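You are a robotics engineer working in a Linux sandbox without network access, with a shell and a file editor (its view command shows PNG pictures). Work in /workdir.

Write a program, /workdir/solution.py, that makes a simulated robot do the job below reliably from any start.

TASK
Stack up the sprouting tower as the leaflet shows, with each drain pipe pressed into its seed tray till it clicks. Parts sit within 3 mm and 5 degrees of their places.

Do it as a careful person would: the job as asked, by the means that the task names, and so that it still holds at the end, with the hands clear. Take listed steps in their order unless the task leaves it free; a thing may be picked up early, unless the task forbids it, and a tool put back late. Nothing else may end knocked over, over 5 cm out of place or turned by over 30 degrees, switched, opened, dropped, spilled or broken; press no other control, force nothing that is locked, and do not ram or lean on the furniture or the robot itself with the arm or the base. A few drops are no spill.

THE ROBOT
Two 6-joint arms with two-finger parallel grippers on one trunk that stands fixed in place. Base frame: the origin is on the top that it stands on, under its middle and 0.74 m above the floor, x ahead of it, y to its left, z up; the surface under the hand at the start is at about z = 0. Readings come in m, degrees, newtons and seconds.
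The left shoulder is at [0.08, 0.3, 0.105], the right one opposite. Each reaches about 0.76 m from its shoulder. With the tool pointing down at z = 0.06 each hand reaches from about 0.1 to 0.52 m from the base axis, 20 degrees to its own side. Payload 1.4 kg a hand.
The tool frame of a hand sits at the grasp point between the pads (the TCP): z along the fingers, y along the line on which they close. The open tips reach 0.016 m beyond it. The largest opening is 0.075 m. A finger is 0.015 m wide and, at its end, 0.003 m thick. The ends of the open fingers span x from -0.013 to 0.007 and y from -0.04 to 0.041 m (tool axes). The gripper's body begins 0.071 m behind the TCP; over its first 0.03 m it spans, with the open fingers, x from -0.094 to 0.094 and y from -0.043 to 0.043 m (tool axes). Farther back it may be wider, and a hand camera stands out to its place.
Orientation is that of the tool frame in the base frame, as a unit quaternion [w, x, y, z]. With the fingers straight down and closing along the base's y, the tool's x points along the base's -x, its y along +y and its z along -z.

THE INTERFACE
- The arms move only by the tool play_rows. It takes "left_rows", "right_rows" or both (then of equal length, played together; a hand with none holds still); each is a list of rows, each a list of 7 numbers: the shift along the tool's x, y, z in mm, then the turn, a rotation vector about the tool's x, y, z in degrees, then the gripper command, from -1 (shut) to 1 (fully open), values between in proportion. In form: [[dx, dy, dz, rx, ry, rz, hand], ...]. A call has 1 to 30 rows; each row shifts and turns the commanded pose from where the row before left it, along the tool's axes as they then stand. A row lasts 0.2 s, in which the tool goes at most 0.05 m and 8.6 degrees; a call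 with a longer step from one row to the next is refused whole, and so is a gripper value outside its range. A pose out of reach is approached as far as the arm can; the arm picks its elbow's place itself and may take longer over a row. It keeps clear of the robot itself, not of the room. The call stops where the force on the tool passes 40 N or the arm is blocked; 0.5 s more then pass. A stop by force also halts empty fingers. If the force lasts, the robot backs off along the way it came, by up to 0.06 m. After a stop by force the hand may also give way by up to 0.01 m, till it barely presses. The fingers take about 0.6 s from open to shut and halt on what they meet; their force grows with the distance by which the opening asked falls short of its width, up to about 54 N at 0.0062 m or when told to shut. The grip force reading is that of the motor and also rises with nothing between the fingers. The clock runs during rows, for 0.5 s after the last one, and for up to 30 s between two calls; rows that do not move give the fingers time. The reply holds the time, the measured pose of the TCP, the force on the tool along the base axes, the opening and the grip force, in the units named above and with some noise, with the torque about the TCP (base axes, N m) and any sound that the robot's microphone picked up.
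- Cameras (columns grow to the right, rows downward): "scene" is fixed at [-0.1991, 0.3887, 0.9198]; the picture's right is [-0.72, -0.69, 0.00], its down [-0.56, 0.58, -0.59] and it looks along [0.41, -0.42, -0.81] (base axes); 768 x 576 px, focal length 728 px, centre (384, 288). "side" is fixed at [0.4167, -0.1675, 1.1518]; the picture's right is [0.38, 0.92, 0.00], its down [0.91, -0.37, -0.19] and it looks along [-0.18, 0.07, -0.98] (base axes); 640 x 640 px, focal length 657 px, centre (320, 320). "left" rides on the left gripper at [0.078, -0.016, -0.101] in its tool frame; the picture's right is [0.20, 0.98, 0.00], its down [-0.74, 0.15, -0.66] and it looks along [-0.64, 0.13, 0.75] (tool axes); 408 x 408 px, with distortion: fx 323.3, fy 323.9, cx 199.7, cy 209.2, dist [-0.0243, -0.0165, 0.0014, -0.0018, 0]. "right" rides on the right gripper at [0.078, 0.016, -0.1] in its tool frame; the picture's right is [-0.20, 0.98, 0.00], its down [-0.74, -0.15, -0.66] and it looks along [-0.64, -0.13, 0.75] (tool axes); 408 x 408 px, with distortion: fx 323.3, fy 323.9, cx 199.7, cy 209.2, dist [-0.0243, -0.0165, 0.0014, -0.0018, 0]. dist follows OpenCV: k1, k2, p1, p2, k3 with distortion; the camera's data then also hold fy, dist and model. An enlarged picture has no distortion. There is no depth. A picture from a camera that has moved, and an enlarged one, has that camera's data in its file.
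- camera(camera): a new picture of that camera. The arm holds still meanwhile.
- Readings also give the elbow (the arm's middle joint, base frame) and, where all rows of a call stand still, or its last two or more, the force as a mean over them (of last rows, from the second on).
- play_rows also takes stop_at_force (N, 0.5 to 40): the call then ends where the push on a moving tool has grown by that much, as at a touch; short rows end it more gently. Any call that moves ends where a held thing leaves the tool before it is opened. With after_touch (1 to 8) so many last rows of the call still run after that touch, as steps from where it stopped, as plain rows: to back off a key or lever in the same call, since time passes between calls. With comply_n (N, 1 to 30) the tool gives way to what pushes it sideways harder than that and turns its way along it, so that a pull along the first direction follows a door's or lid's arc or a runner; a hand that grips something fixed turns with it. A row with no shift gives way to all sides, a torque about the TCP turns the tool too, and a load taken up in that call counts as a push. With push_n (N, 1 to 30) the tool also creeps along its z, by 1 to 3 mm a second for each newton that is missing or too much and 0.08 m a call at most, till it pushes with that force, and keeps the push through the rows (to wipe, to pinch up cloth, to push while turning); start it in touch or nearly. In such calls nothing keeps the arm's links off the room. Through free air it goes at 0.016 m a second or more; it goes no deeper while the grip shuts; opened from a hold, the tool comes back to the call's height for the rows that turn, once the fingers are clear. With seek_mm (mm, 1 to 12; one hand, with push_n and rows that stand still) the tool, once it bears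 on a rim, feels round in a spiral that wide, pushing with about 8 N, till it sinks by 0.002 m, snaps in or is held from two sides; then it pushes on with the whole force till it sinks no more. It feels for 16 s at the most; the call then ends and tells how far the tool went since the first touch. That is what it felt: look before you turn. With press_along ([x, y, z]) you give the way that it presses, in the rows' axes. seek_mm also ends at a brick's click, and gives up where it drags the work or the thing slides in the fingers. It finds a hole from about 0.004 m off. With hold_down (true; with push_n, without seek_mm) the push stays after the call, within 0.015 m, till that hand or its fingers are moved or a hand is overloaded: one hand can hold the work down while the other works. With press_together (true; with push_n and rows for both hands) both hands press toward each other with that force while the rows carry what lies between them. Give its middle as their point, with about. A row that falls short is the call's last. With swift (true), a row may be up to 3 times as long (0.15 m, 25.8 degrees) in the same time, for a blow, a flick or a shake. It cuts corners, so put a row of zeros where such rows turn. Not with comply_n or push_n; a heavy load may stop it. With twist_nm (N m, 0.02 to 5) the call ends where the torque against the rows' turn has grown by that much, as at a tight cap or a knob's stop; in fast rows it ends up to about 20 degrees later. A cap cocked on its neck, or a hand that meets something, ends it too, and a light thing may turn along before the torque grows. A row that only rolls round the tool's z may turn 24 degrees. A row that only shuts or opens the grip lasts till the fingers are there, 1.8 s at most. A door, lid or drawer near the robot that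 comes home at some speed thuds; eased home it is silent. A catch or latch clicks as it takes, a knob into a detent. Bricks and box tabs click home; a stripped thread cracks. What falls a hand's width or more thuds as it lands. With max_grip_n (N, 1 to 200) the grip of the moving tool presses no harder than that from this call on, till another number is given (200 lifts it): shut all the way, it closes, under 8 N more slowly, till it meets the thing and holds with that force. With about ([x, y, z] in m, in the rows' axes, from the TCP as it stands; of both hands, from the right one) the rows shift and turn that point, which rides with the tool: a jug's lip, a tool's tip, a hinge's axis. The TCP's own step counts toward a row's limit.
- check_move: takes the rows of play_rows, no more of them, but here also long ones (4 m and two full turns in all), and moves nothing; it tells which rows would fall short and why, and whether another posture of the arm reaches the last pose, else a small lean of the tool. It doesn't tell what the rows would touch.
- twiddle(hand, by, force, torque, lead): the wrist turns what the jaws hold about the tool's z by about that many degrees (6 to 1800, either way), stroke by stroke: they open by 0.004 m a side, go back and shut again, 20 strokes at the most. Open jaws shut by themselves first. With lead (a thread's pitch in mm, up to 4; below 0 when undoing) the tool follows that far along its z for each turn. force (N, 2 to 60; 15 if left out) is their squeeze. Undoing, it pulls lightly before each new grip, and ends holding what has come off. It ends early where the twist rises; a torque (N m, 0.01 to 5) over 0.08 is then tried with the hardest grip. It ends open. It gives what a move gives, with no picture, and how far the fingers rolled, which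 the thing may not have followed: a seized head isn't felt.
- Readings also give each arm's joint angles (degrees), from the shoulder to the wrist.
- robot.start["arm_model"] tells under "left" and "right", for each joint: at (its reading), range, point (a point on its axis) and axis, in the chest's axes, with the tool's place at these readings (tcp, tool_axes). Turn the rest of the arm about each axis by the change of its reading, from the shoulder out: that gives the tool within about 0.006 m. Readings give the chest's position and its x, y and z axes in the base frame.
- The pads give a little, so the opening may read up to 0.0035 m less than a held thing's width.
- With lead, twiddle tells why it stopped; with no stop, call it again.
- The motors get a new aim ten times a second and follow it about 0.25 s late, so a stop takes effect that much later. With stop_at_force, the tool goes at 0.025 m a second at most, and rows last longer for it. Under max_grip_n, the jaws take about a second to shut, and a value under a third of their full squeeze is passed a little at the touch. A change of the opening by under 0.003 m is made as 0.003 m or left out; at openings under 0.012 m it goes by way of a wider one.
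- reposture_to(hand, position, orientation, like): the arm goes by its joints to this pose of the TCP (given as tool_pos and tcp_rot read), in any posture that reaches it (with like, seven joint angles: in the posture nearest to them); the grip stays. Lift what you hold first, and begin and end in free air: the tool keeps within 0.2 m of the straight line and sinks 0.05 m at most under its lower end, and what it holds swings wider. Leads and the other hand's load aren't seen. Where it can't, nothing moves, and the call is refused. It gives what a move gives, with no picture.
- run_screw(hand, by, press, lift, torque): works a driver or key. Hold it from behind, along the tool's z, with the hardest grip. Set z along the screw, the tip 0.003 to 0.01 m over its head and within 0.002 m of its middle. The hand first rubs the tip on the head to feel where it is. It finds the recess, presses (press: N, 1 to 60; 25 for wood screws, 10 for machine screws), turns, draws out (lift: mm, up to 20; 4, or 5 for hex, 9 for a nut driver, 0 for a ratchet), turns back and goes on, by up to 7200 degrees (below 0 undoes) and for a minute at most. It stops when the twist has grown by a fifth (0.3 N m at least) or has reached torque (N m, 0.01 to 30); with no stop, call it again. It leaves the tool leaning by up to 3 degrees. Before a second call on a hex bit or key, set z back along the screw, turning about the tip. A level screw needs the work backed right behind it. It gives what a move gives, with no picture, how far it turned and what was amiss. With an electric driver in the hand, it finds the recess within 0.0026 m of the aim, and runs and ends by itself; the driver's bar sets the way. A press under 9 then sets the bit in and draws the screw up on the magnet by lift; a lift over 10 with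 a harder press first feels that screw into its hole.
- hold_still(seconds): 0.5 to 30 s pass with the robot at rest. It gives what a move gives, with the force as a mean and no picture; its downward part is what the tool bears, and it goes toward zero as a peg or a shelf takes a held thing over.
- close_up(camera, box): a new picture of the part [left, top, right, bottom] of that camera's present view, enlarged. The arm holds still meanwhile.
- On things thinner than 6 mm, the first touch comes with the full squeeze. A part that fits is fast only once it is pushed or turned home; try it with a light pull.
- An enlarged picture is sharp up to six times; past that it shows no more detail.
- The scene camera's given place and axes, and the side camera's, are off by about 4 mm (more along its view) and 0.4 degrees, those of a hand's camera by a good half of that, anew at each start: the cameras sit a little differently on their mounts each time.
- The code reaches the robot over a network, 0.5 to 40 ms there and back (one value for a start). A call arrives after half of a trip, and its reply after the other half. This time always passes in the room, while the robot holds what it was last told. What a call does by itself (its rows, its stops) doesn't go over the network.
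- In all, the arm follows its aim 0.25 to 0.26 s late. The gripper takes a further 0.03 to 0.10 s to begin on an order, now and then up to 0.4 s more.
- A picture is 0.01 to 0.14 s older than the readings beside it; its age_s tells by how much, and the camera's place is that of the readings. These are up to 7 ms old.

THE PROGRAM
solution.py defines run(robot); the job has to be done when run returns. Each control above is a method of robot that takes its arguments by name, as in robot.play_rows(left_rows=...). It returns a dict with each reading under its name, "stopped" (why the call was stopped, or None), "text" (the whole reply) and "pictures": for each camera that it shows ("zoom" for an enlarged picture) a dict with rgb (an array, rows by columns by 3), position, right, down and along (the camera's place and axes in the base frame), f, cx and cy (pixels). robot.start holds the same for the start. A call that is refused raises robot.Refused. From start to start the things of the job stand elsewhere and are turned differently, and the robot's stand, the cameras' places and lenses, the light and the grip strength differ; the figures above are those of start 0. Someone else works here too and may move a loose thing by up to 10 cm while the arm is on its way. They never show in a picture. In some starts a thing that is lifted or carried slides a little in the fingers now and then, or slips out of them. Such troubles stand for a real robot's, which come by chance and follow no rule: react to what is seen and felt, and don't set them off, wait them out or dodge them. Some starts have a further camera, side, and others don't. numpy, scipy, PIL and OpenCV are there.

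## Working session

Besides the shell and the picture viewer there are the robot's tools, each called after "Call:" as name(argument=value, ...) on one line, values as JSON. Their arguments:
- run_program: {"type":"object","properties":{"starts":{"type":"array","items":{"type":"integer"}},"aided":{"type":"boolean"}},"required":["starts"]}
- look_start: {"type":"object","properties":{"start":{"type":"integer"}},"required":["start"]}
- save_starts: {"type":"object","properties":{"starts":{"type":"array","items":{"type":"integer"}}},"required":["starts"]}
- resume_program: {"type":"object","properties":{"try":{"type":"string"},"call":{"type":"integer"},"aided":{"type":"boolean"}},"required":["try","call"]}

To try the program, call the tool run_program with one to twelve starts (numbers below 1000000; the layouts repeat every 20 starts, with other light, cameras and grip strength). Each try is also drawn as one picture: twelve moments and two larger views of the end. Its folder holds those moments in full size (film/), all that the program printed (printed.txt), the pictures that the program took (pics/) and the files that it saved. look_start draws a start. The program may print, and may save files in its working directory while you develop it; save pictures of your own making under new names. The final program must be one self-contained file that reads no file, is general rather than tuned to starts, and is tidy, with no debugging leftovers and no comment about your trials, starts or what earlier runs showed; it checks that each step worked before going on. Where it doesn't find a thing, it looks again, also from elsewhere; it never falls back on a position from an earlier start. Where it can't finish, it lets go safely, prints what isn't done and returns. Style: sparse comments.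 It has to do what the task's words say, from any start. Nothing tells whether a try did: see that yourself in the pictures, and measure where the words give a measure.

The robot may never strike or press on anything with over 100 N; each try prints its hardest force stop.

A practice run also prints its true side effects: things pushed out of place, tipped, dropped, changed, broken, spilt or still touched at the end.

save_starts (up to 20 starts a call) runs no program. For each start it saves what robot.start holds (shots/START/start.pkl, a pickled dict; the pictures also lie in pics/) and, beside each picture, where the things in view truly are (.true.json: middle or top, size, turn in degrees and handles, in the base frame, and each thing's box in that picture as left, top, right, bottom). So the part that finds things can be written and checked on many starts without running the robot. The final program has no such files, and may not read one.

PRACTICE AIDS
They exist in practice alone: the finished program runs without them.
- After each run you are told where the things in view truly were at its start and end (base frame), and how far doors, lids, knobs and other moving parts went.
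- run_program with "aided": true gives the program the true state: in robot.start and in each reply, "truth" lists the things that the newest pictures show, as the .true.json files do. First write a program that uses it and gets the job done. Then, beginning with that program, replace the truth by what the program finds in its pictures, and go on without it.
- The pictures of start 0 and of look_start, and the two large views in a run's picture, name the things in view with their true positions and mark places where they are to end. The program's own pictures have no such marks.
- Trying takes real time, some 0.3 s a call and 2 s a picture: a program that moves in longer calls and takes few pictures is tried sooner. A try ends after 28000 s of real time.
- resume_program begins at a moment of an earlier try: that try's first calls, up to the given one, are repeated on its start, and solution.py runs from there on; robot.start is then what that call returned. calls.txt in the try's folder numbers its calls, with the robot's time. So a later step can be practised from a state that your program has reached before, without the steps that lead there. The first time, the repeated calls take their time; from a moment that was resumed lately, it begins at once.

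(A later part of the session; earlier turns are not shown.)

View /tmp/d_tray.png

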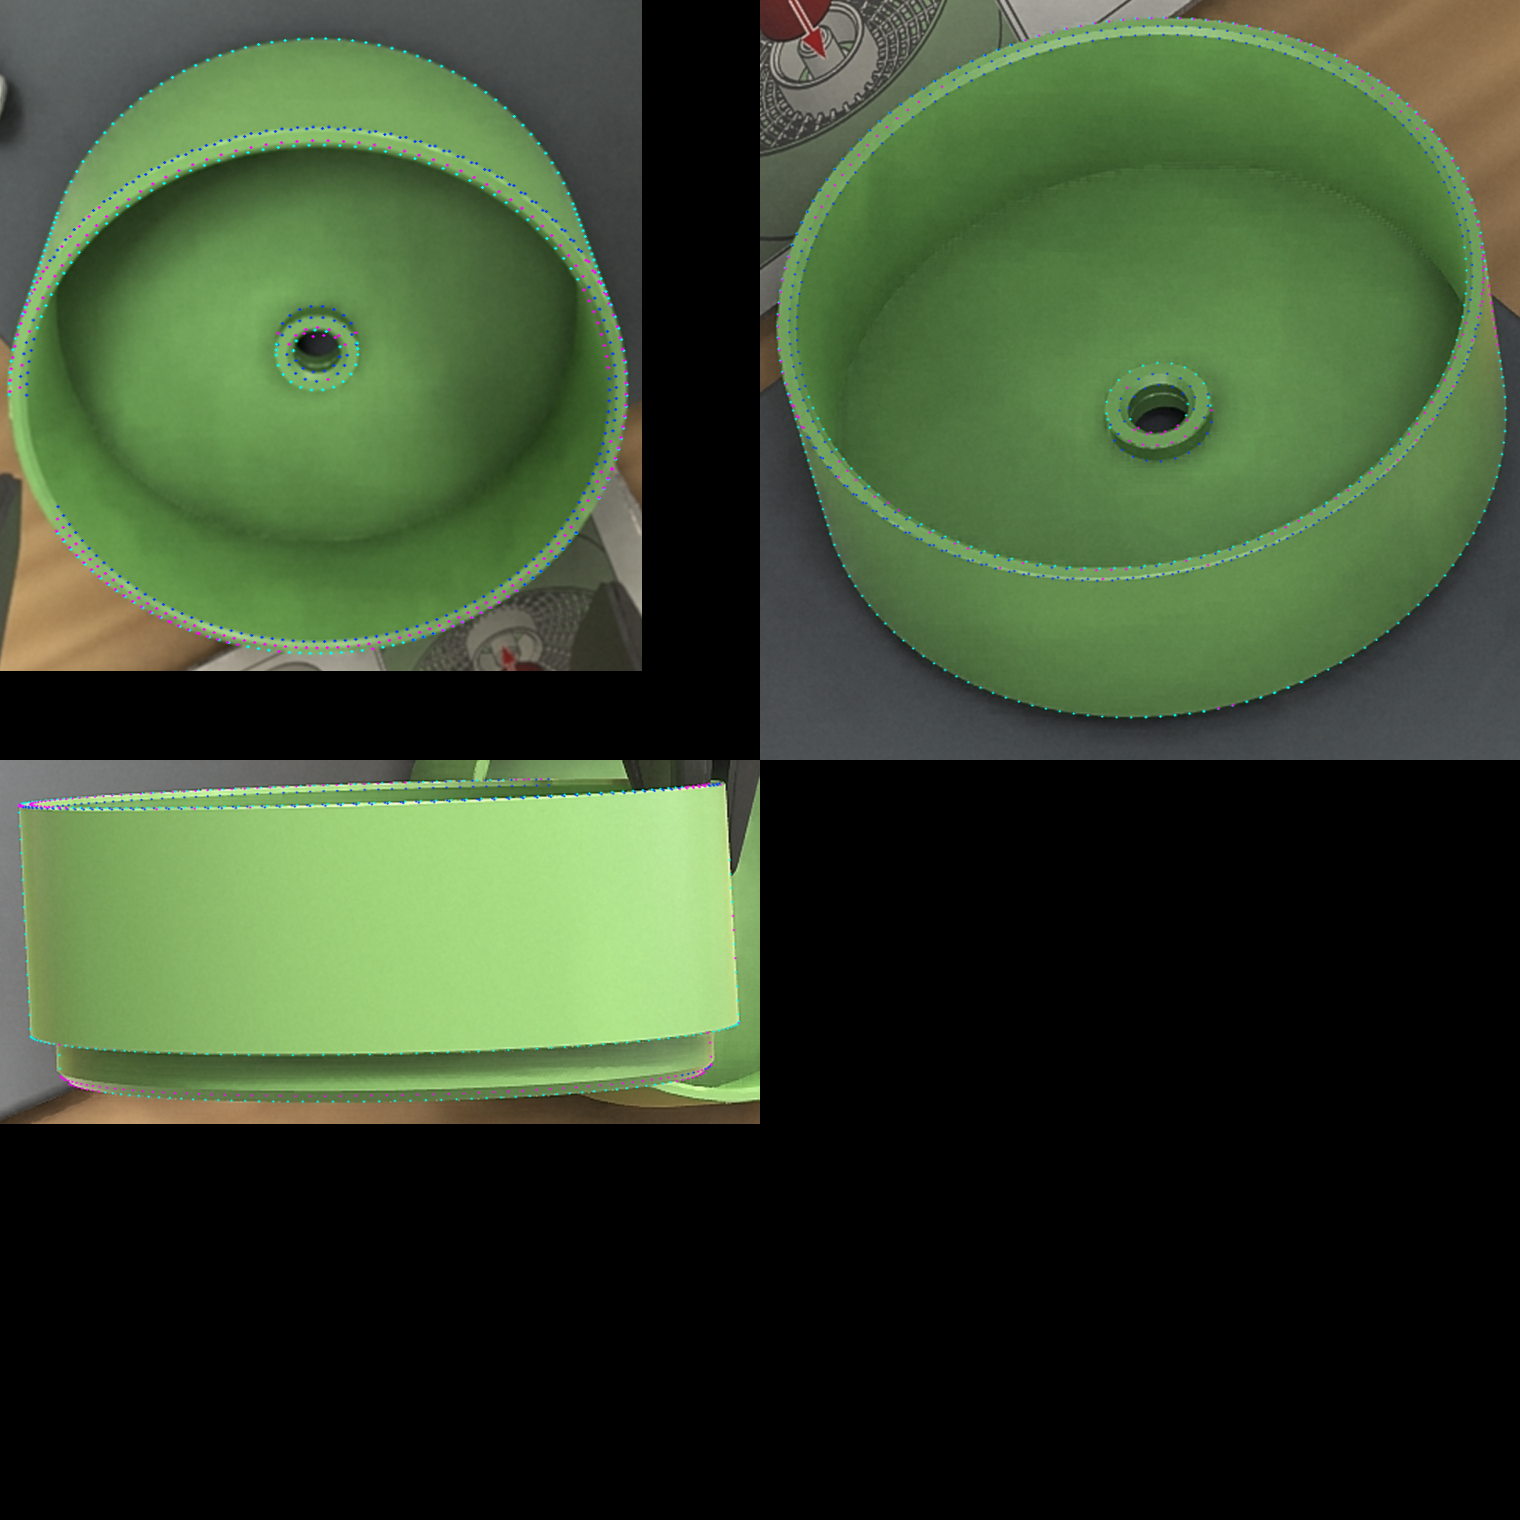

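```bash
cd /workdir && ls -la . src dev runs && cat src/a_base.py src/b_shapes.py
```

```text
.:
total 72
drwxr-xr-x  8 agent agent  4096 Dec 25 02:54 .
drwxr-xr-x 22 root  root   4096 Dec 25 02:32 ..
drwxr-xr-x  2 agent agent  4096 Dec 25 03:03 dev
-rw-r--r--  1 agent agent   533 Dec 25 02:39 mont.py
drwxr-xr-x  2 agent agent  4096 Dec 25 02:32 pics
drwxr-xr-x  8 agent agent  4096 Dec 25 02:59 runs
drwxr-xr-x 22 agent agent  4096 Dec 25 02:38 shots
-rw-r--r--  1 agent agent 32513 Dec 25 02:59 solution.py
drwxr-xr-x  2 agent agent  4096 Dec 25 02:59 src
drwxr-xr-x  3 agent agent  4096 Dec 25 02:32 start0

dev:
total 88
drwxr-xr-x 2 agent agent 4096 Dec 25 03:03 .
drwxr-xr-x 8 agent agent 4096 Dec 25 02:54 ..
-rw-r--r-- 1 agent agent 4366 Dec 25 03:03 dims.py
-rw-r--r-- 1 agent agent  939 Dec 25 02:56 draw.py
-rw-r--r-- 1 agent agent 1324 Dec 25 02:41 kin.py
-rw-r--r-- 1 agent agent  179 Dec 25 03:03 load.py
-rw-r--r-- 1 agent agent 1790 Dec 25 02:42 p1.py
-rw-r--r-- 1 agent agent  865 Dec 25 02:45 p2.py
-rw-r--r-- 1 agent agent 1807 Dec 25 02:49 p3.py
-rw-r--r-- 1 agent agent 2678 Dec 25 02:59 p4.py
-rw-r--r-- 1 agent agent 1205 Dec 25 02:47 plot.py
-rw-r--r-- 1 agent agent  485 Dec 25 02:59 rec.py
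-rw-r--r-- 1 agent agent 3133 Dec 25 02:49 rig.py
-rw-r--r-- 1 agent agent 1082 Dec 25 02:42 t1.py
-rw-r--r-- 1 agent agent  773 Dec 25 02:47 t2.py
-rw-r--r-- 1 agent agent 1396 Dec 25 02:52 t3.py
-rw-r--r-- 1 agent agent 1170 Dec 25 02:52 t4.py
-rw-r--r-- 1 agent agent 1003 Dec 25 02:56 t5.py
-rw-r--r-- 1 agent agent 1404 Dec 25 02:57 t6.py
-rw-r--r-- 1 agent agent 1113 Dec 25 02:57 t7.py
-rw-r--r-- 1 agent agent  253 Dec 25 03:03 t8.py

runs:
total 32
drwxr-xr-x 8 agent agent 4096 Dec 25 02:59 .
drwxr-xr-x 8 agent agent 4096 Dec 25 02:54 ..
drwxr-xr-x 4 agent agent 4096 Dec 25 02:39 002_start0
drwxr-xr-x 4 agent agent 4096 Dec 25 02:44 003_start0
drwxr-xr-x 4 agent agent 4096 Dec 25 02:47 004_start0
drwxr-xr-x 4 agent agent 4096 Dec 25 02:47 004_start7
drwxr-xr-x 4 agent agent 4096 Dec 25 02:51 005_start0
drwxr-xr-x 4 agent agent 4096 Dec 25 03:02 006_start0

src:
total 44
drwxr-xr-x 2 agent agent 4096 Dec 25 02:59 .
drwxr-xr-x 8 agent agent 4096 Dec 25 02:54 ..
-rw-r--r-- 1 agent agent 3958 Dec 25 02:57 a_base.py
-rw-r--r-- 1 agent agent 8414 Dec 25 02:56 b_shapes.py
-rw-r--r-- 1 agent agent 9033 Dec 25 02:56 c_fit.py
-rw-r--r-- 1 agent agent 7945 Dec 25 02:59 d_arm.py
import math
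import numpy as np
import cv2
from scipy.spatial import ConvexHull
from scipy.spatial.transform import Rotation

UP = np.array([0.0, 0.0, 1.0])


def unit(v):
    v = np.asarray(v, float)
    return v / max(np.linalg.norm(v), 1e-12)


def rot(axis, deg):
    return Rotation.from_rotvec(unit(axis) * math.radians(deg)).as_matrix()


def rotvec(R):
    return np.degrees(Rotation.from_matrix(R).as_rotvec())


def from_rotvec(v):
    return Rotation.from_rotvec(np.radians(v)).as_matrix()


def pose(R, p):
    T = np.eye(4)
    T[:3, :3], T[:3, 3] = R, p
    return T


def inv(T):
    return pose(T[:3, :3].T, -T[:3, :3].T @ T[:3, 3])


def apply(T, p):
    return np.asarray(p) @ T[:3, :3].T + T[:3, 3]


def angle(a, b):
    return math.degrees(math.acos(max(-1.0, min(1.0, float(unit(a) @ unit(b))))))


def heading(deg):
    return np.array([math.cos(math.radians(deg)), math.sin(math.radians(deg)), 0.0])


def bearing(v):
    return math.degrees(math.atan2(v[1], v[0]))


def wrap(deg):
    return (deg + 180.0) % 360.0 - 180.0


def tool_axes(yaw, lean=0.0):
    """Fingers down with the hand facing `yaw`, then swung `lean` degrees that way."""
    return rot(UP, yaw) @ rot([0, 1, 0], -lean) @ np.diag([-1.0, 1.0, -1.0])


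# ---------------------------------------------------------------- kinematics

SHOULDER_R, SHOULDER_Z, UPPER, FORE, FORE_RISE = 0.02, 0.105, 0.264, 0.245, 0.06
WRIST_DROP, WRIST_IN_TOOL = 0.074, np.array([-0.044, 0.0, -0.1663])
Q_LOW = np.array([-148.0, -88.0, 2.0, -88.0, -88.0, -118.0])
Q_HIGH = np.array([148.0, 118.0, 175.0, 88.0, 88.0, 118.0])


def arm_base(side):
    return np.array([0.06, 0.3 if side == "left" else -0.3, 0.0])


def forward(side, q):
    """Tool pose and the shoulder, elbow and two wrist points for joint angles q."""
    y = [0, 1, 0]
    R = rot(UP, q[0])
    shoulder = arm_base(side) + R @ [SHOULDER_R, 0, SHOULDER_Z]
    R = R @ rot(y, q[1])
    elbow = shoulder + R @ [0, 0, UPPER]
    R = R @ rot(y, q[2] - 90)
    wrist = elbow + R @ [FORE, 0, FORE_RISE]
    R = R @ rot(y, q[3] - 90)
    hand = wrist + R @ [0, 0, -WRIST_DROP]
    R = R @ rot([1, 0, 0], q[4]) @ rot(UP, q[5]) @ np.diag([-1.0, 1.0, -1.0])
    return pose(R, hand - R @ WRIST_IN_TOOL), np.array([shoulder, elbow, wrist, hand])


def inverse(side, T):
    """Joint angles for a tool pose, and how many degrees are left to the nearest limit."""
    R = T[:3, :3]
    w = T[:3, 3] + R @ WRIST_IN_TOOL - arm_base(side)
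    q0 = math.atan2(w[1], w[0])
    c, s = math.cos(q0), math.sin(q0)
    M = np.array([[c, s, 0], [-s, c, 0], [0, 0, 1]]) @ R * [-1.0, 1.0, -1.0]
    q4 = math.asin(max(-1.0, min(1.0, -M[1, 2])))
    pitch = math.atan2(M[0, 2], M[2, 2])
    q5 = math.atan2(M[1, 0], M[1, 1])
    r = math.hypot(w[0], w[1]) + WRIST_DROP * math.sin(pitch) - SHOULDER_R
    z = w[2] + WRIST_DROP * math.cos(pitch) - SHOULDER_Z
    fore = math.hypot(FORE, FORE_RISE)
    cos_bend = (r * r + z * z - UPPER ** 2 - fore ** 2) / (2 * UPPER * fore)
    bend = math.acos(max(-1.0, min(1.0, cos_bend)))
    q1 = math.atan2(r, z) - math.atan2(fore * math.sin(bend), UPPER + fore * math.cos(bend))
    q2 = bend + math.atan2(FORE_RISE, FORE)
    q = np.degrees([q0, q1, q2, pitch + math.pi - q1 - q2, q4, q5])
    q[3] = wrap(q[3])
    stretch = math.degrees(bend) - 22.0 if cos_bend < 1 else -22.0 - 300 * (cos_bend - 1)
    return q, min(float(np.min(np.minimum(q - Q_LOW, Q_HIGH - q))), stretch)


def jacobian(side, q, point):
    """Shift of a point that rides with the tool (m) and turn of the tool (degrees), per degree of each joint."""
    T, (shoulder, elbow, wrist, hand) = forward(side, q)
    across = heading(q[0] + 90)
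    swing = rot(across, q[1] + q[2] + q[3] - 180) @ heading(q[0])
    axes = np.array([UP, across, across, across, swing, -T[:3, 2]])
    levers = point - np.array([arm_base(side), shoulder, elbow, wrist, hand, hand])
    return np.vstack([np.cross(axes, levers).T * math.pi / 180, axes.T])


# ---------------------------------------------------------------- shapes

class Shape:
    """A solid of revolution; the outline runs anticlockwise in (radius, height), in mm.

    A third number marks a corner that shows as a line on the surface, and gives its weight.
    """

    def __init__(self, name, colour, outline):
        self.name, self.colour = name, colour
        self.a = np.array([v[:2] for v in outline], float) * 1e-3
        self.b = np.roll(self.a, -1, 0)
        self.crease = np.array([v[2] if len(v) > 2 else 0.0 for v in outline])
        d = self.b - self.a
        self.normal = np.c_[d[:, 1], -d[:, 0]] / np.linalg.norm(d, axis=1)[:, None]
        self.radius, self.low, self.high = self.a[:, 0].max(), self.a[:, 1].min(), self.a[:, 1].max()
        self.middle = np.array([0, 0, (self.low + self.high) / 2])
        self.extent = math.hypot(self.radius, (self.high - self.low) / 2)
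        self.flat = np.abs(d[:, 1]) < 1e-9
        self.side = ~self.flat & (self.a[:, 0] + self.b[:, 0] > 0)

    def first_hit(self, eye, points):
        """Where the rays from eye meet the solid, as a fraction of the way to the points."""
        D = points - eye
        dz = np.where(np.abs(D[:, 2]) < 1e-9, 1e-9, D[:, 2])[:, None]
        a, b = self.a[self.flat], self.b[self.flat]
        t = (a[:, 1] - eye[2]) / dz
        r = np.hypot(eye[0] + t * D[:, :1], eye[1] + t * D[:, 1:2])
        ok = (t > 0) & (r >= np.minimum(a[:, 0], b[:, 0])) & (r <= np.maximum(a[:, 0], b[:, 0]))
        best = np.where(ok, t, np.inf).min(1)
        a, b = self.a[self.side], self.b[self.side]
        k = (b[:, 0] - a[:, 0]) / (b[:, 1] - a[:, 1])
        r0, dr = a[:, 0] + k * (eye[2] - a[:, 1]), k * dz
        qa = (D[:, :2] ** 2).sum(1)[:, None] - dr ** 2
        qa = np.where(np.abs(qa) < 1e-14, 1e-14, qa)
        qb = (D[:, :2] @ eye[:2])[:, None] - r0 * dr
        disc = qb ** 2 - qa * (eye[:2] @ eye[:2] - r0 ** 2)
        root = np.sqrt(np.maximum(disc, 0))
        for t in ((-qb - root) / qa, (-qb + root) / qa):
            z = eye[2] + t * dz
            ok = (disc > 0) & (t > 0) & (z >= np.minimum(a[:, 1], b[:, 1])) & (z <= np.maximum(a[:, 1], b[:, 1]))
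            best = np.minimum(best, np.where(ok, t, np.inf).min(1))
        return best

    def contours(self, eye, step):
        """Edges seen from eye: points, tangents, outward normals, weights, and which lie on the outline."""
        parts = []
        for i, (r, z) in enumerate(self.a):
            n0, n1 = self.normal[i - 1], self.normal[i]
            convex = n0[0] * n1[1] - n0[1] * n1[0] > 0
            if r < 1e-4 or not (convex or self.crease[i]):
                continue
            n = max(12, int(2 * np.pi * r / step))
            phi = (np.arange(n) + 0.5) * 2 * np.pi / n
            c, s, zero = np.cos(phi), np.sin(phi), np.zeros(n)
            dr, dz = eye[0] * c + eye[1] * s - r, eye[2] - z
            f0, f1 = n0[0] * dr + n0[1] * dz > 0, n1[0] * dr + n1[1] * dz > 0
            w = np.where(f0 & f1, self.crease[i], ((f0 ^ f1) & convex) * 1.0)
            m = n0 + n1
            parts.append(np.c_[r * c, r * s, zero + z, -s, c, zero, m[0] * c, m[0] * s, zero + m[1], w, f0 ^ f1])
        rho, toward = math.hypot(eye[0], eye[1]), math.atan2(eye[1], eye[0])
        for a, b, (nr, nz) in zip(self.a, self.b, self.normal):
            n = int(round(np.linalg.norm(b - a) / step))
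            if nr < 0.3 or n == 0 or abs(a[0] * nr - nz * (eye[2] - a[1])) >= nr * rho:
                continue
            half = math.acos((a[0] * nr - nz * (eye[2] - a[1])) / (nr * rho))
            rz = a + ((np.arange(n) + 0.5) / n)[:, None] * (b - a)
            for phi in (toward - half, toward + half):
                c, s = math.cos(phi), math.sin(phi)
                rest = [-nz * c, -nz * s, nr, nr * c, nr * s, nz, 1.0, 1.0]
                parts.append(np.c_[rz[:, 0] * c, rz[:, 0] * s, rz[:, 1], np.tile(rest, (n, 1))])
        E = np.vstack(parts)
        E = E[E[:, 9] > 0]
        ray = E[:, :3] - eye
        out = np.cross(ray, E[:, 3:6])
        out *= (np.sign((out * E[:, 6:9]).sum(1)) / np.maximum(np.linalg.norm(out, axis=1), 1e-12))[:, None]
        hit = self.first_hit(eye, E[:, :3] + out * 6e-5)
        seen = hit > 1 - 6e-4 / np.linalg.norm(ray, axis=1)
        return E[seen, :3], E[seen, 3:6], out[seen], E[seen, 9], np.isinf(hit[seen]) & (E[seen, 10] > 0)


class Body:
    """A shape at a pose; the turn about its own axis has no meaning."""

    def __init__(self, shape, T):
        self.shape, self.T = shape, T

    @property
    def origin(self):
        return self.T[:3, 3]

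    @property
    def axis(self):
        return self.T[:3, 2]

    @property
    def middle(self):
        return apply(self.T, self.shape.middle)

    def at(self, height):
        return self.origin + self.axis * height

    def moved(self, T):
        return Body(self.shape, T @ self.T)

    def first_hit(self, eye, points):
        back = inv(self.T)
        return self.shape.first_hit(apply(back, eye), apply(back, points))


def turn_onto(a, b):
    axis = np.cross(a, b)
    return rot(axis if np.linalg.norm(axis) > 1e-9 else np.cross(a, [0.6, 0.8, 0.01]), angle(a, b))


def body_at(shape, point, axis=UP, height=0.0):
    """A body whose axis passes through point, at that height above its origin."""
    return Body(shape, pose(turn_onto(UP, axis), np.asarray(point) - unit(axis) * height))


class Convex:
    def __init__(self, points):
        self.points = np.asarray(points, float)
        self.planes = np.unique(ConvexHull(self.points).equations.round(6), axis=0)

    def first_hit(self, eye, points, margin):
        slope = (points - eye) @ self.planes[:, :3].T
        slope = np.where(np.abs(slope) < 1e-12, 1e-12, slope)
        t = -(self.planes[:, :3] @ eye + self.planes[:, 3] - margin) / slope
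        enter, leave = np.where(slope < 0, t, 0).max(1), np.where(slope > 0, t, np.inf).min(1)
        return np.where(enter < leave, enter, np.inf)

    def distance(self, points):
        return (points @ self.planes[:, :3].T + self.planes[:, 3]).max(-1)


def box(x, y, z):
    return Convex([(a, b, c) for a in x for b in y for c in z])


# A finger in sections: z, its extent in x, and its inner and outer face in y (mm).
FINGER = [(16, -5, 7, 0, 2), (-10, -30, 7, 0, 7), (-33, -50, 7, 0.5, 17), (-46, -76, 7, 1, 25), (-62, -94, 7, 1, 26)]
FINGER_PIECES = [Convex([(x * 1e-3, y * 1e-3, s[0] * 1e-3) for s in pair for x in s[1:3] for y in s[3:5]])
                 for pair in zip(FINGER, FINGER[1:])]
PALM = box((-0.096, 0.008), (-0.066, 0.066), (-0.09, -0.06))
MOTORS = box((-0.08, -0.008), (-0.036, 0.036), (-0.21, -0.09))
CAMERA_MOUNT = box((0.0, 0.1), (-0.03, 0.03), (-0.125, -0.103))


class Hand:
    """A gripper as something that hides things from a camera."""

    def __init__(self, T, opening, margin=0.0015, own=True):
        self.back, self.opening, self.margin, self.own = inv(T), opening, margin, own

    def first_hit(self, eye, points):
        eye, points = apply(self.back, eye), apply(self.back, points)
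        hits = [c.first_hit(eye, points, self.margin) for c in ([PALM] if self.own else [PALM, MOTORS, CAMERA_MOUNT])]
        for s in (1, -1):
            shift = np.array([0, self.opening / 2, 0])
            hits += [c.first_hit(eye * [1, s, 1] - shift, points * [1, s, 1] - shift, self.margin) for c in FINGER_PIECES]
        return np.min(hits, 0)


BASIN = Shape("basin", "white", [(0, 0), (59, 0), (60, 1), (60, 45.5), (59.5, 46, 0.3), (57, 46, 0.5), (55.5, 44.5, 0.3),
                                 (55.5, 3), (0, 3)])
TRAY = Shape("tray", "green", [(5, 0), (54, 0), (54.5, 0.5), (54.5, 4), (58, 4), (58, 47.5), (57.5, 48, 0.3), (56, 48, 0.3), (55, 47),
                               (55, 6), (9, 6), (9, 10, 0.4), (5, 10, 0.6)])
PIPE = Shape("pipe", "white", [(0, 0), (3.4, 0, 0.4), (4.8, 1.4, 0.4), (4.8, 7, 0.2), (8, 7, 0.5), (8, 9, 0.5), (6, 9, 0.2), (6, 22.4),
                               (5.4, 23), (4, 23, 0.7), (4, 12), (0, 12)])
MESH = Shape("mesh", "white", [(14.5, 0), (53.5, 0), (53.5, 3, 0.2), (17, 3), (17, 18, 0.3), (14.5, 18, 0.6)])
BELL = Shape("bell", "red", [(0, 25), (11, 25), (11, 0, 0.6), (13, 0, 0.3), (13, 25.5, 0.3), (11.5, 27, 0.3), (0, 27)])
LID = Shape("lid", "dark green", [(0, 0), (54, 0), (54.5, 0.5), (54.5, 4), (58, 4), (58, 7, 0.2), (11, 7, 0.2), (11, 30.5, 0.3), (9.5, 32, 0.3), (0, 32)])
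```

```bash
cd /workdir && cat src/c_fit.py src/d_arm.py
```

```text
# ---------------------------------------------------------------- fitting shapes to pictures

def ramp(x, low, high):
    return np.clip((x - low) / (high - low), 0.0, 1.0)


def colour_match(rgb, colour):
    r, g, b = rgb[..., 0], rgb[..., 1], rgb[..., 2]
    top = np.maximum(np.maximum(r, g), b) + 6.0
    if colour == "red":
        return ramp((r - np.maximum(g, b)) / top, 0.33, 0.5)
    if colour == "white":
        return ramp((top - 6.0 - np.minimum(np.minimum(r, g), b)) / top, 0.38, 0.26)
    return ramp((g - np.maximum(r, b)) / top, 0.06, 0.16)


class View:
    """A picture without distortion, from a camera at T."""

    def __init__(self, picture, T, hiders=()):
        self.rgb = np.ascontiguousarray(picture["rgb"], np.float32)
        self.T, self.eye, self.hiders = T, T[:3, 3], list(hiders)
        self.f, self.centre = float(picture["f"]), np.array([picture["cx"], picture["cy"]], float)
        self.size = np.array(self.rgb.shape[1::-1], float)

    def project(self, points):
        c = (np.asarray(points) - self.eye) @ self.T[:3, :3]
        return self.centre + self.f * c[..., :2] / np.maximum(c[..., 2:], 1e-3)

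    def depth(self, points):
        return (np.asarray(points) - self.eye) @ self.T[:3, 2]

    def ray(self, uv):
        xy = (np.asarray(uv, float) - self.centre) / self.f
        return np.concatenate([xy, np.ones_like(xy[..., :1])], -1) @ self.T[:3, :3].T

    def on_level(self, uv, z):
        d = self.ray(uv)
        return self.eye + d * (z - self.eye[2]) / np.minimum(d[..., 2:], -1e-3)

    def inside(self, uv, border=0.0):
        return np.all((uv > border) & (uv < self.size - border), -1)

    def sample(self, uv, image=None):
        uv = np.asarray(uv, np.float32) - 0.5
        return cv2.remap(self.rgb if image is None else image, uv[..., 0], uv[..., 1], cv2.INTER_LINEAR,
                         borderMode=cv2.BORDER_REPLICATE)


class Edges:
    """A body's visible edges in some views, and the picture edges that lie across each of them."""

    def __init__(self, body, views, others, reach, count):
        rows = [self.gather(body, v, others, reach, count) for v in views]
        rows = [r for r in rows if r is not None]
        self.n = 0
        if rows:
            self.uv, self.normal, self.J, self.weight, self.outer, self.at, self.strength = map(np.concatenate, zip(*rows))
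            self.n = len(self.uv)

    @staticmethod
    def gather(body, view, others, reach, count):
        shape, R = body.shape, body.T[:3, :3]
        depth = view.depth(body.middle)
        if depth < 0.02:
            return None
        span = min(shape.extent, 0.6 * view.size.max() * depth / view.f)
        step = max(span * 16 / count, 2.5 * depth / view.f)
        P, _, out, weight, outer = shape.contours(apply(inv(body.T), view.eye), step)
        P, out = apply(body.T, P), out @ R.T
        uv = view.project(P)
        keep = view.inside(uv, 4) & (view.depth(P) > 0.02)
        for other in list(others) + view.hiders:
            if keep.any():
                hit = other.first_hit(view.eye, P[keep] + out[keep] * 2e-4)
                if isinstance(other, Body) and other.shape.colour[-5:] == shape.colour[-5:]:
                    outer[keep] &= np.isinf(hit)
                keep[keep] = hit > 0.997
        if keep.sum() < 3:
            return None
        P, out, uv, weight, outer = P[keep], out[keep], uv[keep], weight[keep], outer[keep]
        normal = out @ view.T[:3, :2]
        size = np.linalg.norm(normal, axis=1)[:, None]
        normal /= size
        move = out * view.f / (view.depth(P)[:, None] * size)
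        J = np.c_[move, np.cross(P - body.middle, move) @ R[:, :2]]

        offsets = np.arange(-reach - 4, reach + 5)
        line = uv[:, None] + normal[:, None] * offsets[None, :, None]
        along = normal[:, None, ::-1] * [1.3, -1.3]
        strip = (view.sample(line) + view.sample(line + along) + view.sample(line - along)) / 3
        ahead, behind = 0.6 * strip[:, 4:-2] + 0.4 * strip[:, 5:-1], 0.6 * strip[:, 2:-4] + 0.4 * strip[:, 1:-5]
        rise = np.linalg.norm(ahead - behind, axis=2)
        level = (ahead + behind).mean(2) / 2 + 40.0
        left, mid, right = rise[:, :-2], rise[:, 1:-1], rise[:, 2:]
        peak = (mid > left) & (mid >= right) & view.inside(line[:, 4:-4], 2)
        at = offsets[4:-4] + np.clip(0.5 * (left - right) / np.minimum(left - 2 * mid + right, -1e-6), -0.5, 0.5)
        contrast = (mid / level[:, 1:-1]) ** 2
        strength = peak * contrast / (contrast + 0.09 ** 2)
        inner, beyond = (strip[:, 1:-7] + strip[:, 2:-6]) / 2, (strip[:, 7:-1] + strip[:, 8:]) / 2
        own, there = colour_match(inner, shape.colour), colour_match(beyond, shape.colour)
        if shape.colour == "white":
            there = there * ramp(beyond.mean(2) / (inner.mean(2) + 1), 0.7, 0.95)
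        strength *= (0.15 + 0.85 * own) * np.where(outer[:, None], 1 - 0.6 * there, 0.3 + 0.7 * colour_match(beyond, shape.colour))
        best = np.argsort(-strength, 1)[:, :min(10, 2 + reach // 3)]
        return uv, normal, J, weight, outer, np.take_along_axis(at, best, 1), np.take_along_axis(strength, best, 1)

    def search(self, root, offset, reach, rng):
        """The shifts that fit best, by annealed sampling; root is a square root of the prior's covariance."""
        grid = np.arange(-reach - 1, reach + 1.1, 0.5)
        A = self.J @ root
        spread, V = np.linalg.eigh(A.T @ A / self.n)
        spread = np.sqrt(np.maximum(spread, 1e-12))
        centre = np.linalg.solve(root, -offset)
        seeds, blur = np.zeros((1, 5)), reach / 2.2
        while blur > 0.7:
            tries = np.repeat(seeds, 1200 // len(seeds), 0)
            tries = np.vstack([seeds, tries + (rng.standard_normal(tries.shape) * np.minimum(1.0, 0.8 * blur / spread)) @ V.T])
            blur /= 1.7
            table = (self.strength[:, :, None] * np.exp(-0.5 * ((grid - self.at[:, :, None]) / max(blur, 0.8)) ** 2)).max(1)
            table = (table * self.weight[:, None]).astype(np.float32)
            index = np.clip(((tries @ A.T - grid[0]) * 2 + 0.5).astype(np.int32), 0, len(grid) - 1)
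            score = table.ravel()[index + np.arange(self.n) * len(grid)].sum(1) / self.weight.sum()
            score -= 0.004 * ((tries - centre) ** 2).sum(1)
            seeds = tries[np.argsort(-score)[:24]]
        chosen = [seeds[0]]
        for s in seeds:
            if len(chosen) < 4 and all(np.abs(A @ (s - c)).mean() > 1.0 for c in chosen):
                chosen.append(s)
        return [root @ s for s in chosen]

    def polish(self, x, information, offset):
        for blur in (1.6, 1.2, 1.0, 0.8, 0.8, 0.8):
            gap = self.at - (self.J @ x)[:, None]
            like = self.strength * np.exp(-0.5 * (gap / blur) ** 2)
            k = like.argmax(1)[:, None]
            gap, like = np.take_along_axis(gap, k, 1)[:, 0], np.take_along_axis(like, k, 1)[:, 0]
            w = like * self.weight / 1.5 ** 2
            H = self.J.T @ (self.J * w[:, None]) + information
            x = x + np.linalg.solve(H, self.J.T @ (w * gap) - information @ (x + offset))
        self.like = like
        return (like * self.weight).sum() / self.weight.sum(), x, H


def nudged(body, x):
    R = Rotation.from_rotvec(body.T[:3, :2] @ x[3:]).as_matrix() @ body.T[:3, :3]
    return Body(body.shape, pose(R, body.middle + x[:3] - R @ body.shape.middle))


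def fit(guess, views, shift, tilt, others=(), count=260):
    """Lay a body on the pictures, starting from a guess that is off by about shift (m) and tilt (degrees).

    The result carries score (the share of its edges that were found), seen (their number) and doubt (m).
    """
    rng = np.random.default_rng(0)
    shift = np.asarray(shift, float)
    prior = np.diag([0, 0, 0, 1.0, 1.0]) * math.radians(tilt) ** 2
    prior[:3, :3] = shift @ shift.T if shift.ndim == 2 else np.eye(3) * shift ** 2
    information, root = np.linalg.inv(prior), np.linalg.cholesky(prior)
    scale = max(v.f / max(v.depth(guess.middle), 0.05) for v in views)
    error = math.sqrt(np.linalg.eigvalsh(prior[:3, :3])[-1]) + 0.6 * guess.shape.extent * math.radians(tilt)
    reach = int(np.clip(2.2 * error * scale, 5, 60))
    body, offset = Body(guess.shape, guess.T), np.zeros(5)
    body.score, body.seen, body.doubt = 0.0, 0, 1.0
    for reach in (reach, max(5, reach // 3), 4, 3):
        edges = Edges(body, views, others, reach, count)
        if edges.n < 12:
            body.score = 0.0
            break
        starts = edges.search(root, offset, reach, rng) if reach > 4 else [np.zeros(5)]
        results = [edges.polish(x, information, offset) for x in starts]
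        score, x, H = max(results, key=lambda r: r[0] - 0.004 * (r[1] + offset) @ information @ (r[1] + offset))
        body, offset = nudged(body, x), offset + x
        body.score, body.seen, body.edges = score, edges.n, edges
        body.covariance = np.linalg.inv(H)
        body.doubt = math.sqrt(np.linalg.eigvalsh(body.covariance[:3, :3])[-1])
    return body


# ---------------------------------------------------------------- one arm

OPEN = 0.075
STICTION = np.array([0.3, 0.7, 1.0, 0.9, 0.7, 0.8])
JITTER = np.array([0.12, 0.18, 0.18, 0.12, 0.1, 0.1])
JOINT_SETS = [[j for j in range(6) if k >> j & 1] for k in range(1, 64)]


class Setback(Exception):
    """A step went wrong in a way that a fresh look and another try may put right."""


def between(A, B, s):
    turn = from_rotvec(rotvec(A[:3, :3].T @ B[:3, :3]) * s)
    return pose(A[:3, :3] @ turn, A[:3, 3] + (B[:3, 3] - A[:3, 3]) * s)


def shifted(T, d):
    return pose(T[:3, :3], T[:3, 3] + d)


def steps_between(A, B, shift, turn):
    return max(np.linalg.norm(B[:3, 3] - A[:3, 3]) / shift, np.linalg.norm(rotvec(A[:3, :3].T @ B[:3, :3])) / turn)


def line(A, B, shift=0.012, turn=3.0):
    n = max(1, math.ceil(steps_between(A, B, shift, turn)))
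    return [between(A, B, (i + 1) / n) for i in range(n)]


def camera_pose(picture):
    axes = np.array([picture["right"], picture["down"], picture["along"]], float).T
    return pose(Rotation.from_matrix(axes).as_matrix(), picture["position"])


class Camera:
    def __init__(self, robot, name):
        picture = robot.start["pictures"][name]
        self.robot, self.name = robot, name
        self.lens = {k: picture[k] for k in ("f", "cx", "cy", "rgb")}
        self.T = camera_pose(picture)

    def frame(self, T, points):
        """The part of the picture that shows these points from the camera pose T, or all of it."""
        view = View(self.lens, T)
        low, high = np.zeros(2), view.size
        if points is not None:
            uv = view.project(points)
            half = np.maximum(((uv.max(0) - uv.min(0)) / view.size).max() / 2, 1 / 12) * view.size
            half = np.minimum(half, view.size / 2)
            middle = np.clip((uv.max(0) + uv.min(0)) / 2, half, view.size - half)
            low, high = middle - half, middle + half
        return [int(round(v)) for v in (*low, *high)]

    def shoot(self, T, points=None):
        return self.robot.close_up(camera=self.name, box=self.frame(T, points))["pictures"]["zoom"]


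class Arm:
    """Moves one arm in spite of its joints' friction: each joint is aimed past its goal by what it takes to slip."""

    def __init__(self, robot, side):
        self.robot, self.side = robot, side
        self.camera = Camera(robot, side)
        self.read(robot.start)
        self.aim, self.grip = self.T, 1.0
        self.given_mount = inv(self.T) @ self.camera.T
        self.mount = self.given_mount
        self.slip = np.array([-STICTION, STICTION])

    def read(self, reply):
        w, x, y, z = reply[self.side + "_tcp_rot"]
        self.T = pose(Rotation.from_quat([x, y, z, w]).as_matrix(), reply[self.side + "_tool_pos"])
        a, s = reply[self.side + "_joint angles"], 1 if self.side == "right" else -1
        self.q = np.array([s * a[0], a[1], a[3], a[4], s * (90 - a[5]), -s * a[6]], float)
        self.opening = reply[self.side + "_grip_width"]
        self.reply = reply

    def sync(self):
        """Make the aim known again, by setting it to where the tool is."""
        x, y, z, w = map(float, Rotation.from_matrix(self.T[:3, :3]).as_quat())
        self.aim = self.T
        try:
            self.read(self.robot.reposture_to(hand=self.side, position=self.T[:3, 3].tolist(), orientation=[w, x, y, z]))
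        except self.robot.Refused:
            pass

    def play(self, aims, grips=None, **options):
        rows, poses, last = [], [], self.aim
        for i, aim in enumerate(aims):
            for T in line(last, aim, 0.048, 8.3):
                step, last = inv(last) @ T, T
                rows.append([*map(float, step[:3, 3] * 1e3), *map(float, rotvec(step[:3, :3])),
                             self.grip if grips is None else float(grips[i])])
                poses.append(T)
        self.grip = rows[-1][6]
        size = math.ceil(len(rows) / math.ceil(len(rows) / 30))
        for i in range(0, len(rows), size):
            self.read(self.robot.play_rows(**{self.side + "_rows": rows[i:i + size]}, **options))
            self.aim = poses[i:i + size][-1]
            if self.reply["stopped"]:
                reason = self.reply["stopped"]
                self.sync()
                raise Setback(f"the {self.side} arm stopped: {reason}")

    def lead(self):
        return inverse(self.side, self.aim)[0] - self.q

    def follow(self, path, rest=1, **options):
        """Go through a list of joint angles, one for each row."""
        lead, last, aims = np.clip(self.lead(), *self.slip), self.q, []
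        for q in path:
            moving = np.abs(q - last) > 0.04
            lead = np.where(moving, np.where(q > last, self.slip[1], self.slip[0]), lead)
            last = np.where(moving, q, last)
            aims.append(forward(self.side, np.clip(q + lead, Q_LOW, Q_HIGH))[0])
        self.play(aims + aims[-1:] * rest, **options)

    def glide(self, goal, shift=0.012, rest=1, **options):
        self.follow([inverse(self.side, T)[0] for T in line(self.T, goal, shift, shift * 250)], rest, **options)

    def jog(self, change, rest=0, learn=True):
        """Turn the joints whose change isn't zero, and leave the others slack."""
        before = self.q
        lead = np.where(change > 0, self.slip[1], np.where(change < 0, self.slip[0], self.slip.mean(0)))
        self.play([forward(self.side, np.clip(before + change + lead, Q_LOW, Q_HIGH))[0]] * (1 + rest))
        for j in np.flatnonzero(change) if learn else ():
            way = int(change[j] > 0)
            gain = 0.5 if abs(self.q[j] - before[j]) > 0.12 else 0.8
            edge = self.slip[way, j] + gain * np.clip(before[j] + change[j] - self.q[j], -0.5, 0.5)
            self.slip[way, j] = np.clip(edge, (2 * way - 1) * STICTION[j] - 0.9, (2 * way - 1) * STICTION[j] + 0.9)

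    def error(self, goal, point):
        return np.r_[apply(goal, point) - apply(self.T, point), rotvec(goal[:3, :3] @ self.T[:3, :3].T)]

    def settle(self, goal, point=(0, 0, 0), across=0.0006, along=0.0012, turn=1.0, axis=UP, tries=7, learn=True):
        """Bring a point of the tool to its place at the goal, with as few joints as will do."""
        W = np.eye(6) / turn
        W[:3, :3] = np.eye(3) / across + np.outer(axis, axis) * (1 / along - 1 / across)
        for n in range(tries + 1):
            e = W @ self.error(goal, point)
            good = max(np.linalg.norm(e[:3]), np.linalg.norm(e[3:])) < 1
            if good or n == tries:
                return good
            J = W @ jacobian(self.side, self.q, apply(self.T, point))
            noise = (J ** 2).sum(0) * JITTER ** 2
            options = []
            for js in JOINT_SETS:
                change = np.zeros(6)
                change[js] = np.linalg.solve(J[:, js].T @ J[:, js] + 0.05 * np.eye(len(js)), J[:, js].T @ e)
                options.append((((e - J @ change) ** 2).sum() + 0.5 * noise[js].sum() + 0.05 * change @ change, js, change))
            change = min(options, key=lambda o: o[0])[2]
            self.jog(change, int(np.abs(change).max() > 0.8), learn)

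    def relax(self):
        return forward(self.side, self.q + self.slip.mean(0))[0]

    def set_opening(self, opening, **options):
        self.grip = float(np.clip(2 * opening / OPEN - 1, -1, 1))
        self.play([self.aim], **options)

    def look(self, points=None, hiders=()):
        picture = self.camera.shoot(self.T @ self.mount, points)
        self.T = camera_pose(picture) @ inv(self.given_mount)
        return View(picture, self.T @ self.mount, [Hand(self.T, self.opening, self.blind), *hiders])

    blind = 0.004


def hull(body, margin):
    """Points round a body, for framing it in a picture."""
    a = np.linspace(0, 2 * np.pi, 12, endpoint=False)
    r, s = body.shape.radius + margin, body.shape
    return apply(body.T, [(r * math.cos(t), r * math.sin(t), z) for t in a for z in (s.low - margin, s.high + margin)])
```

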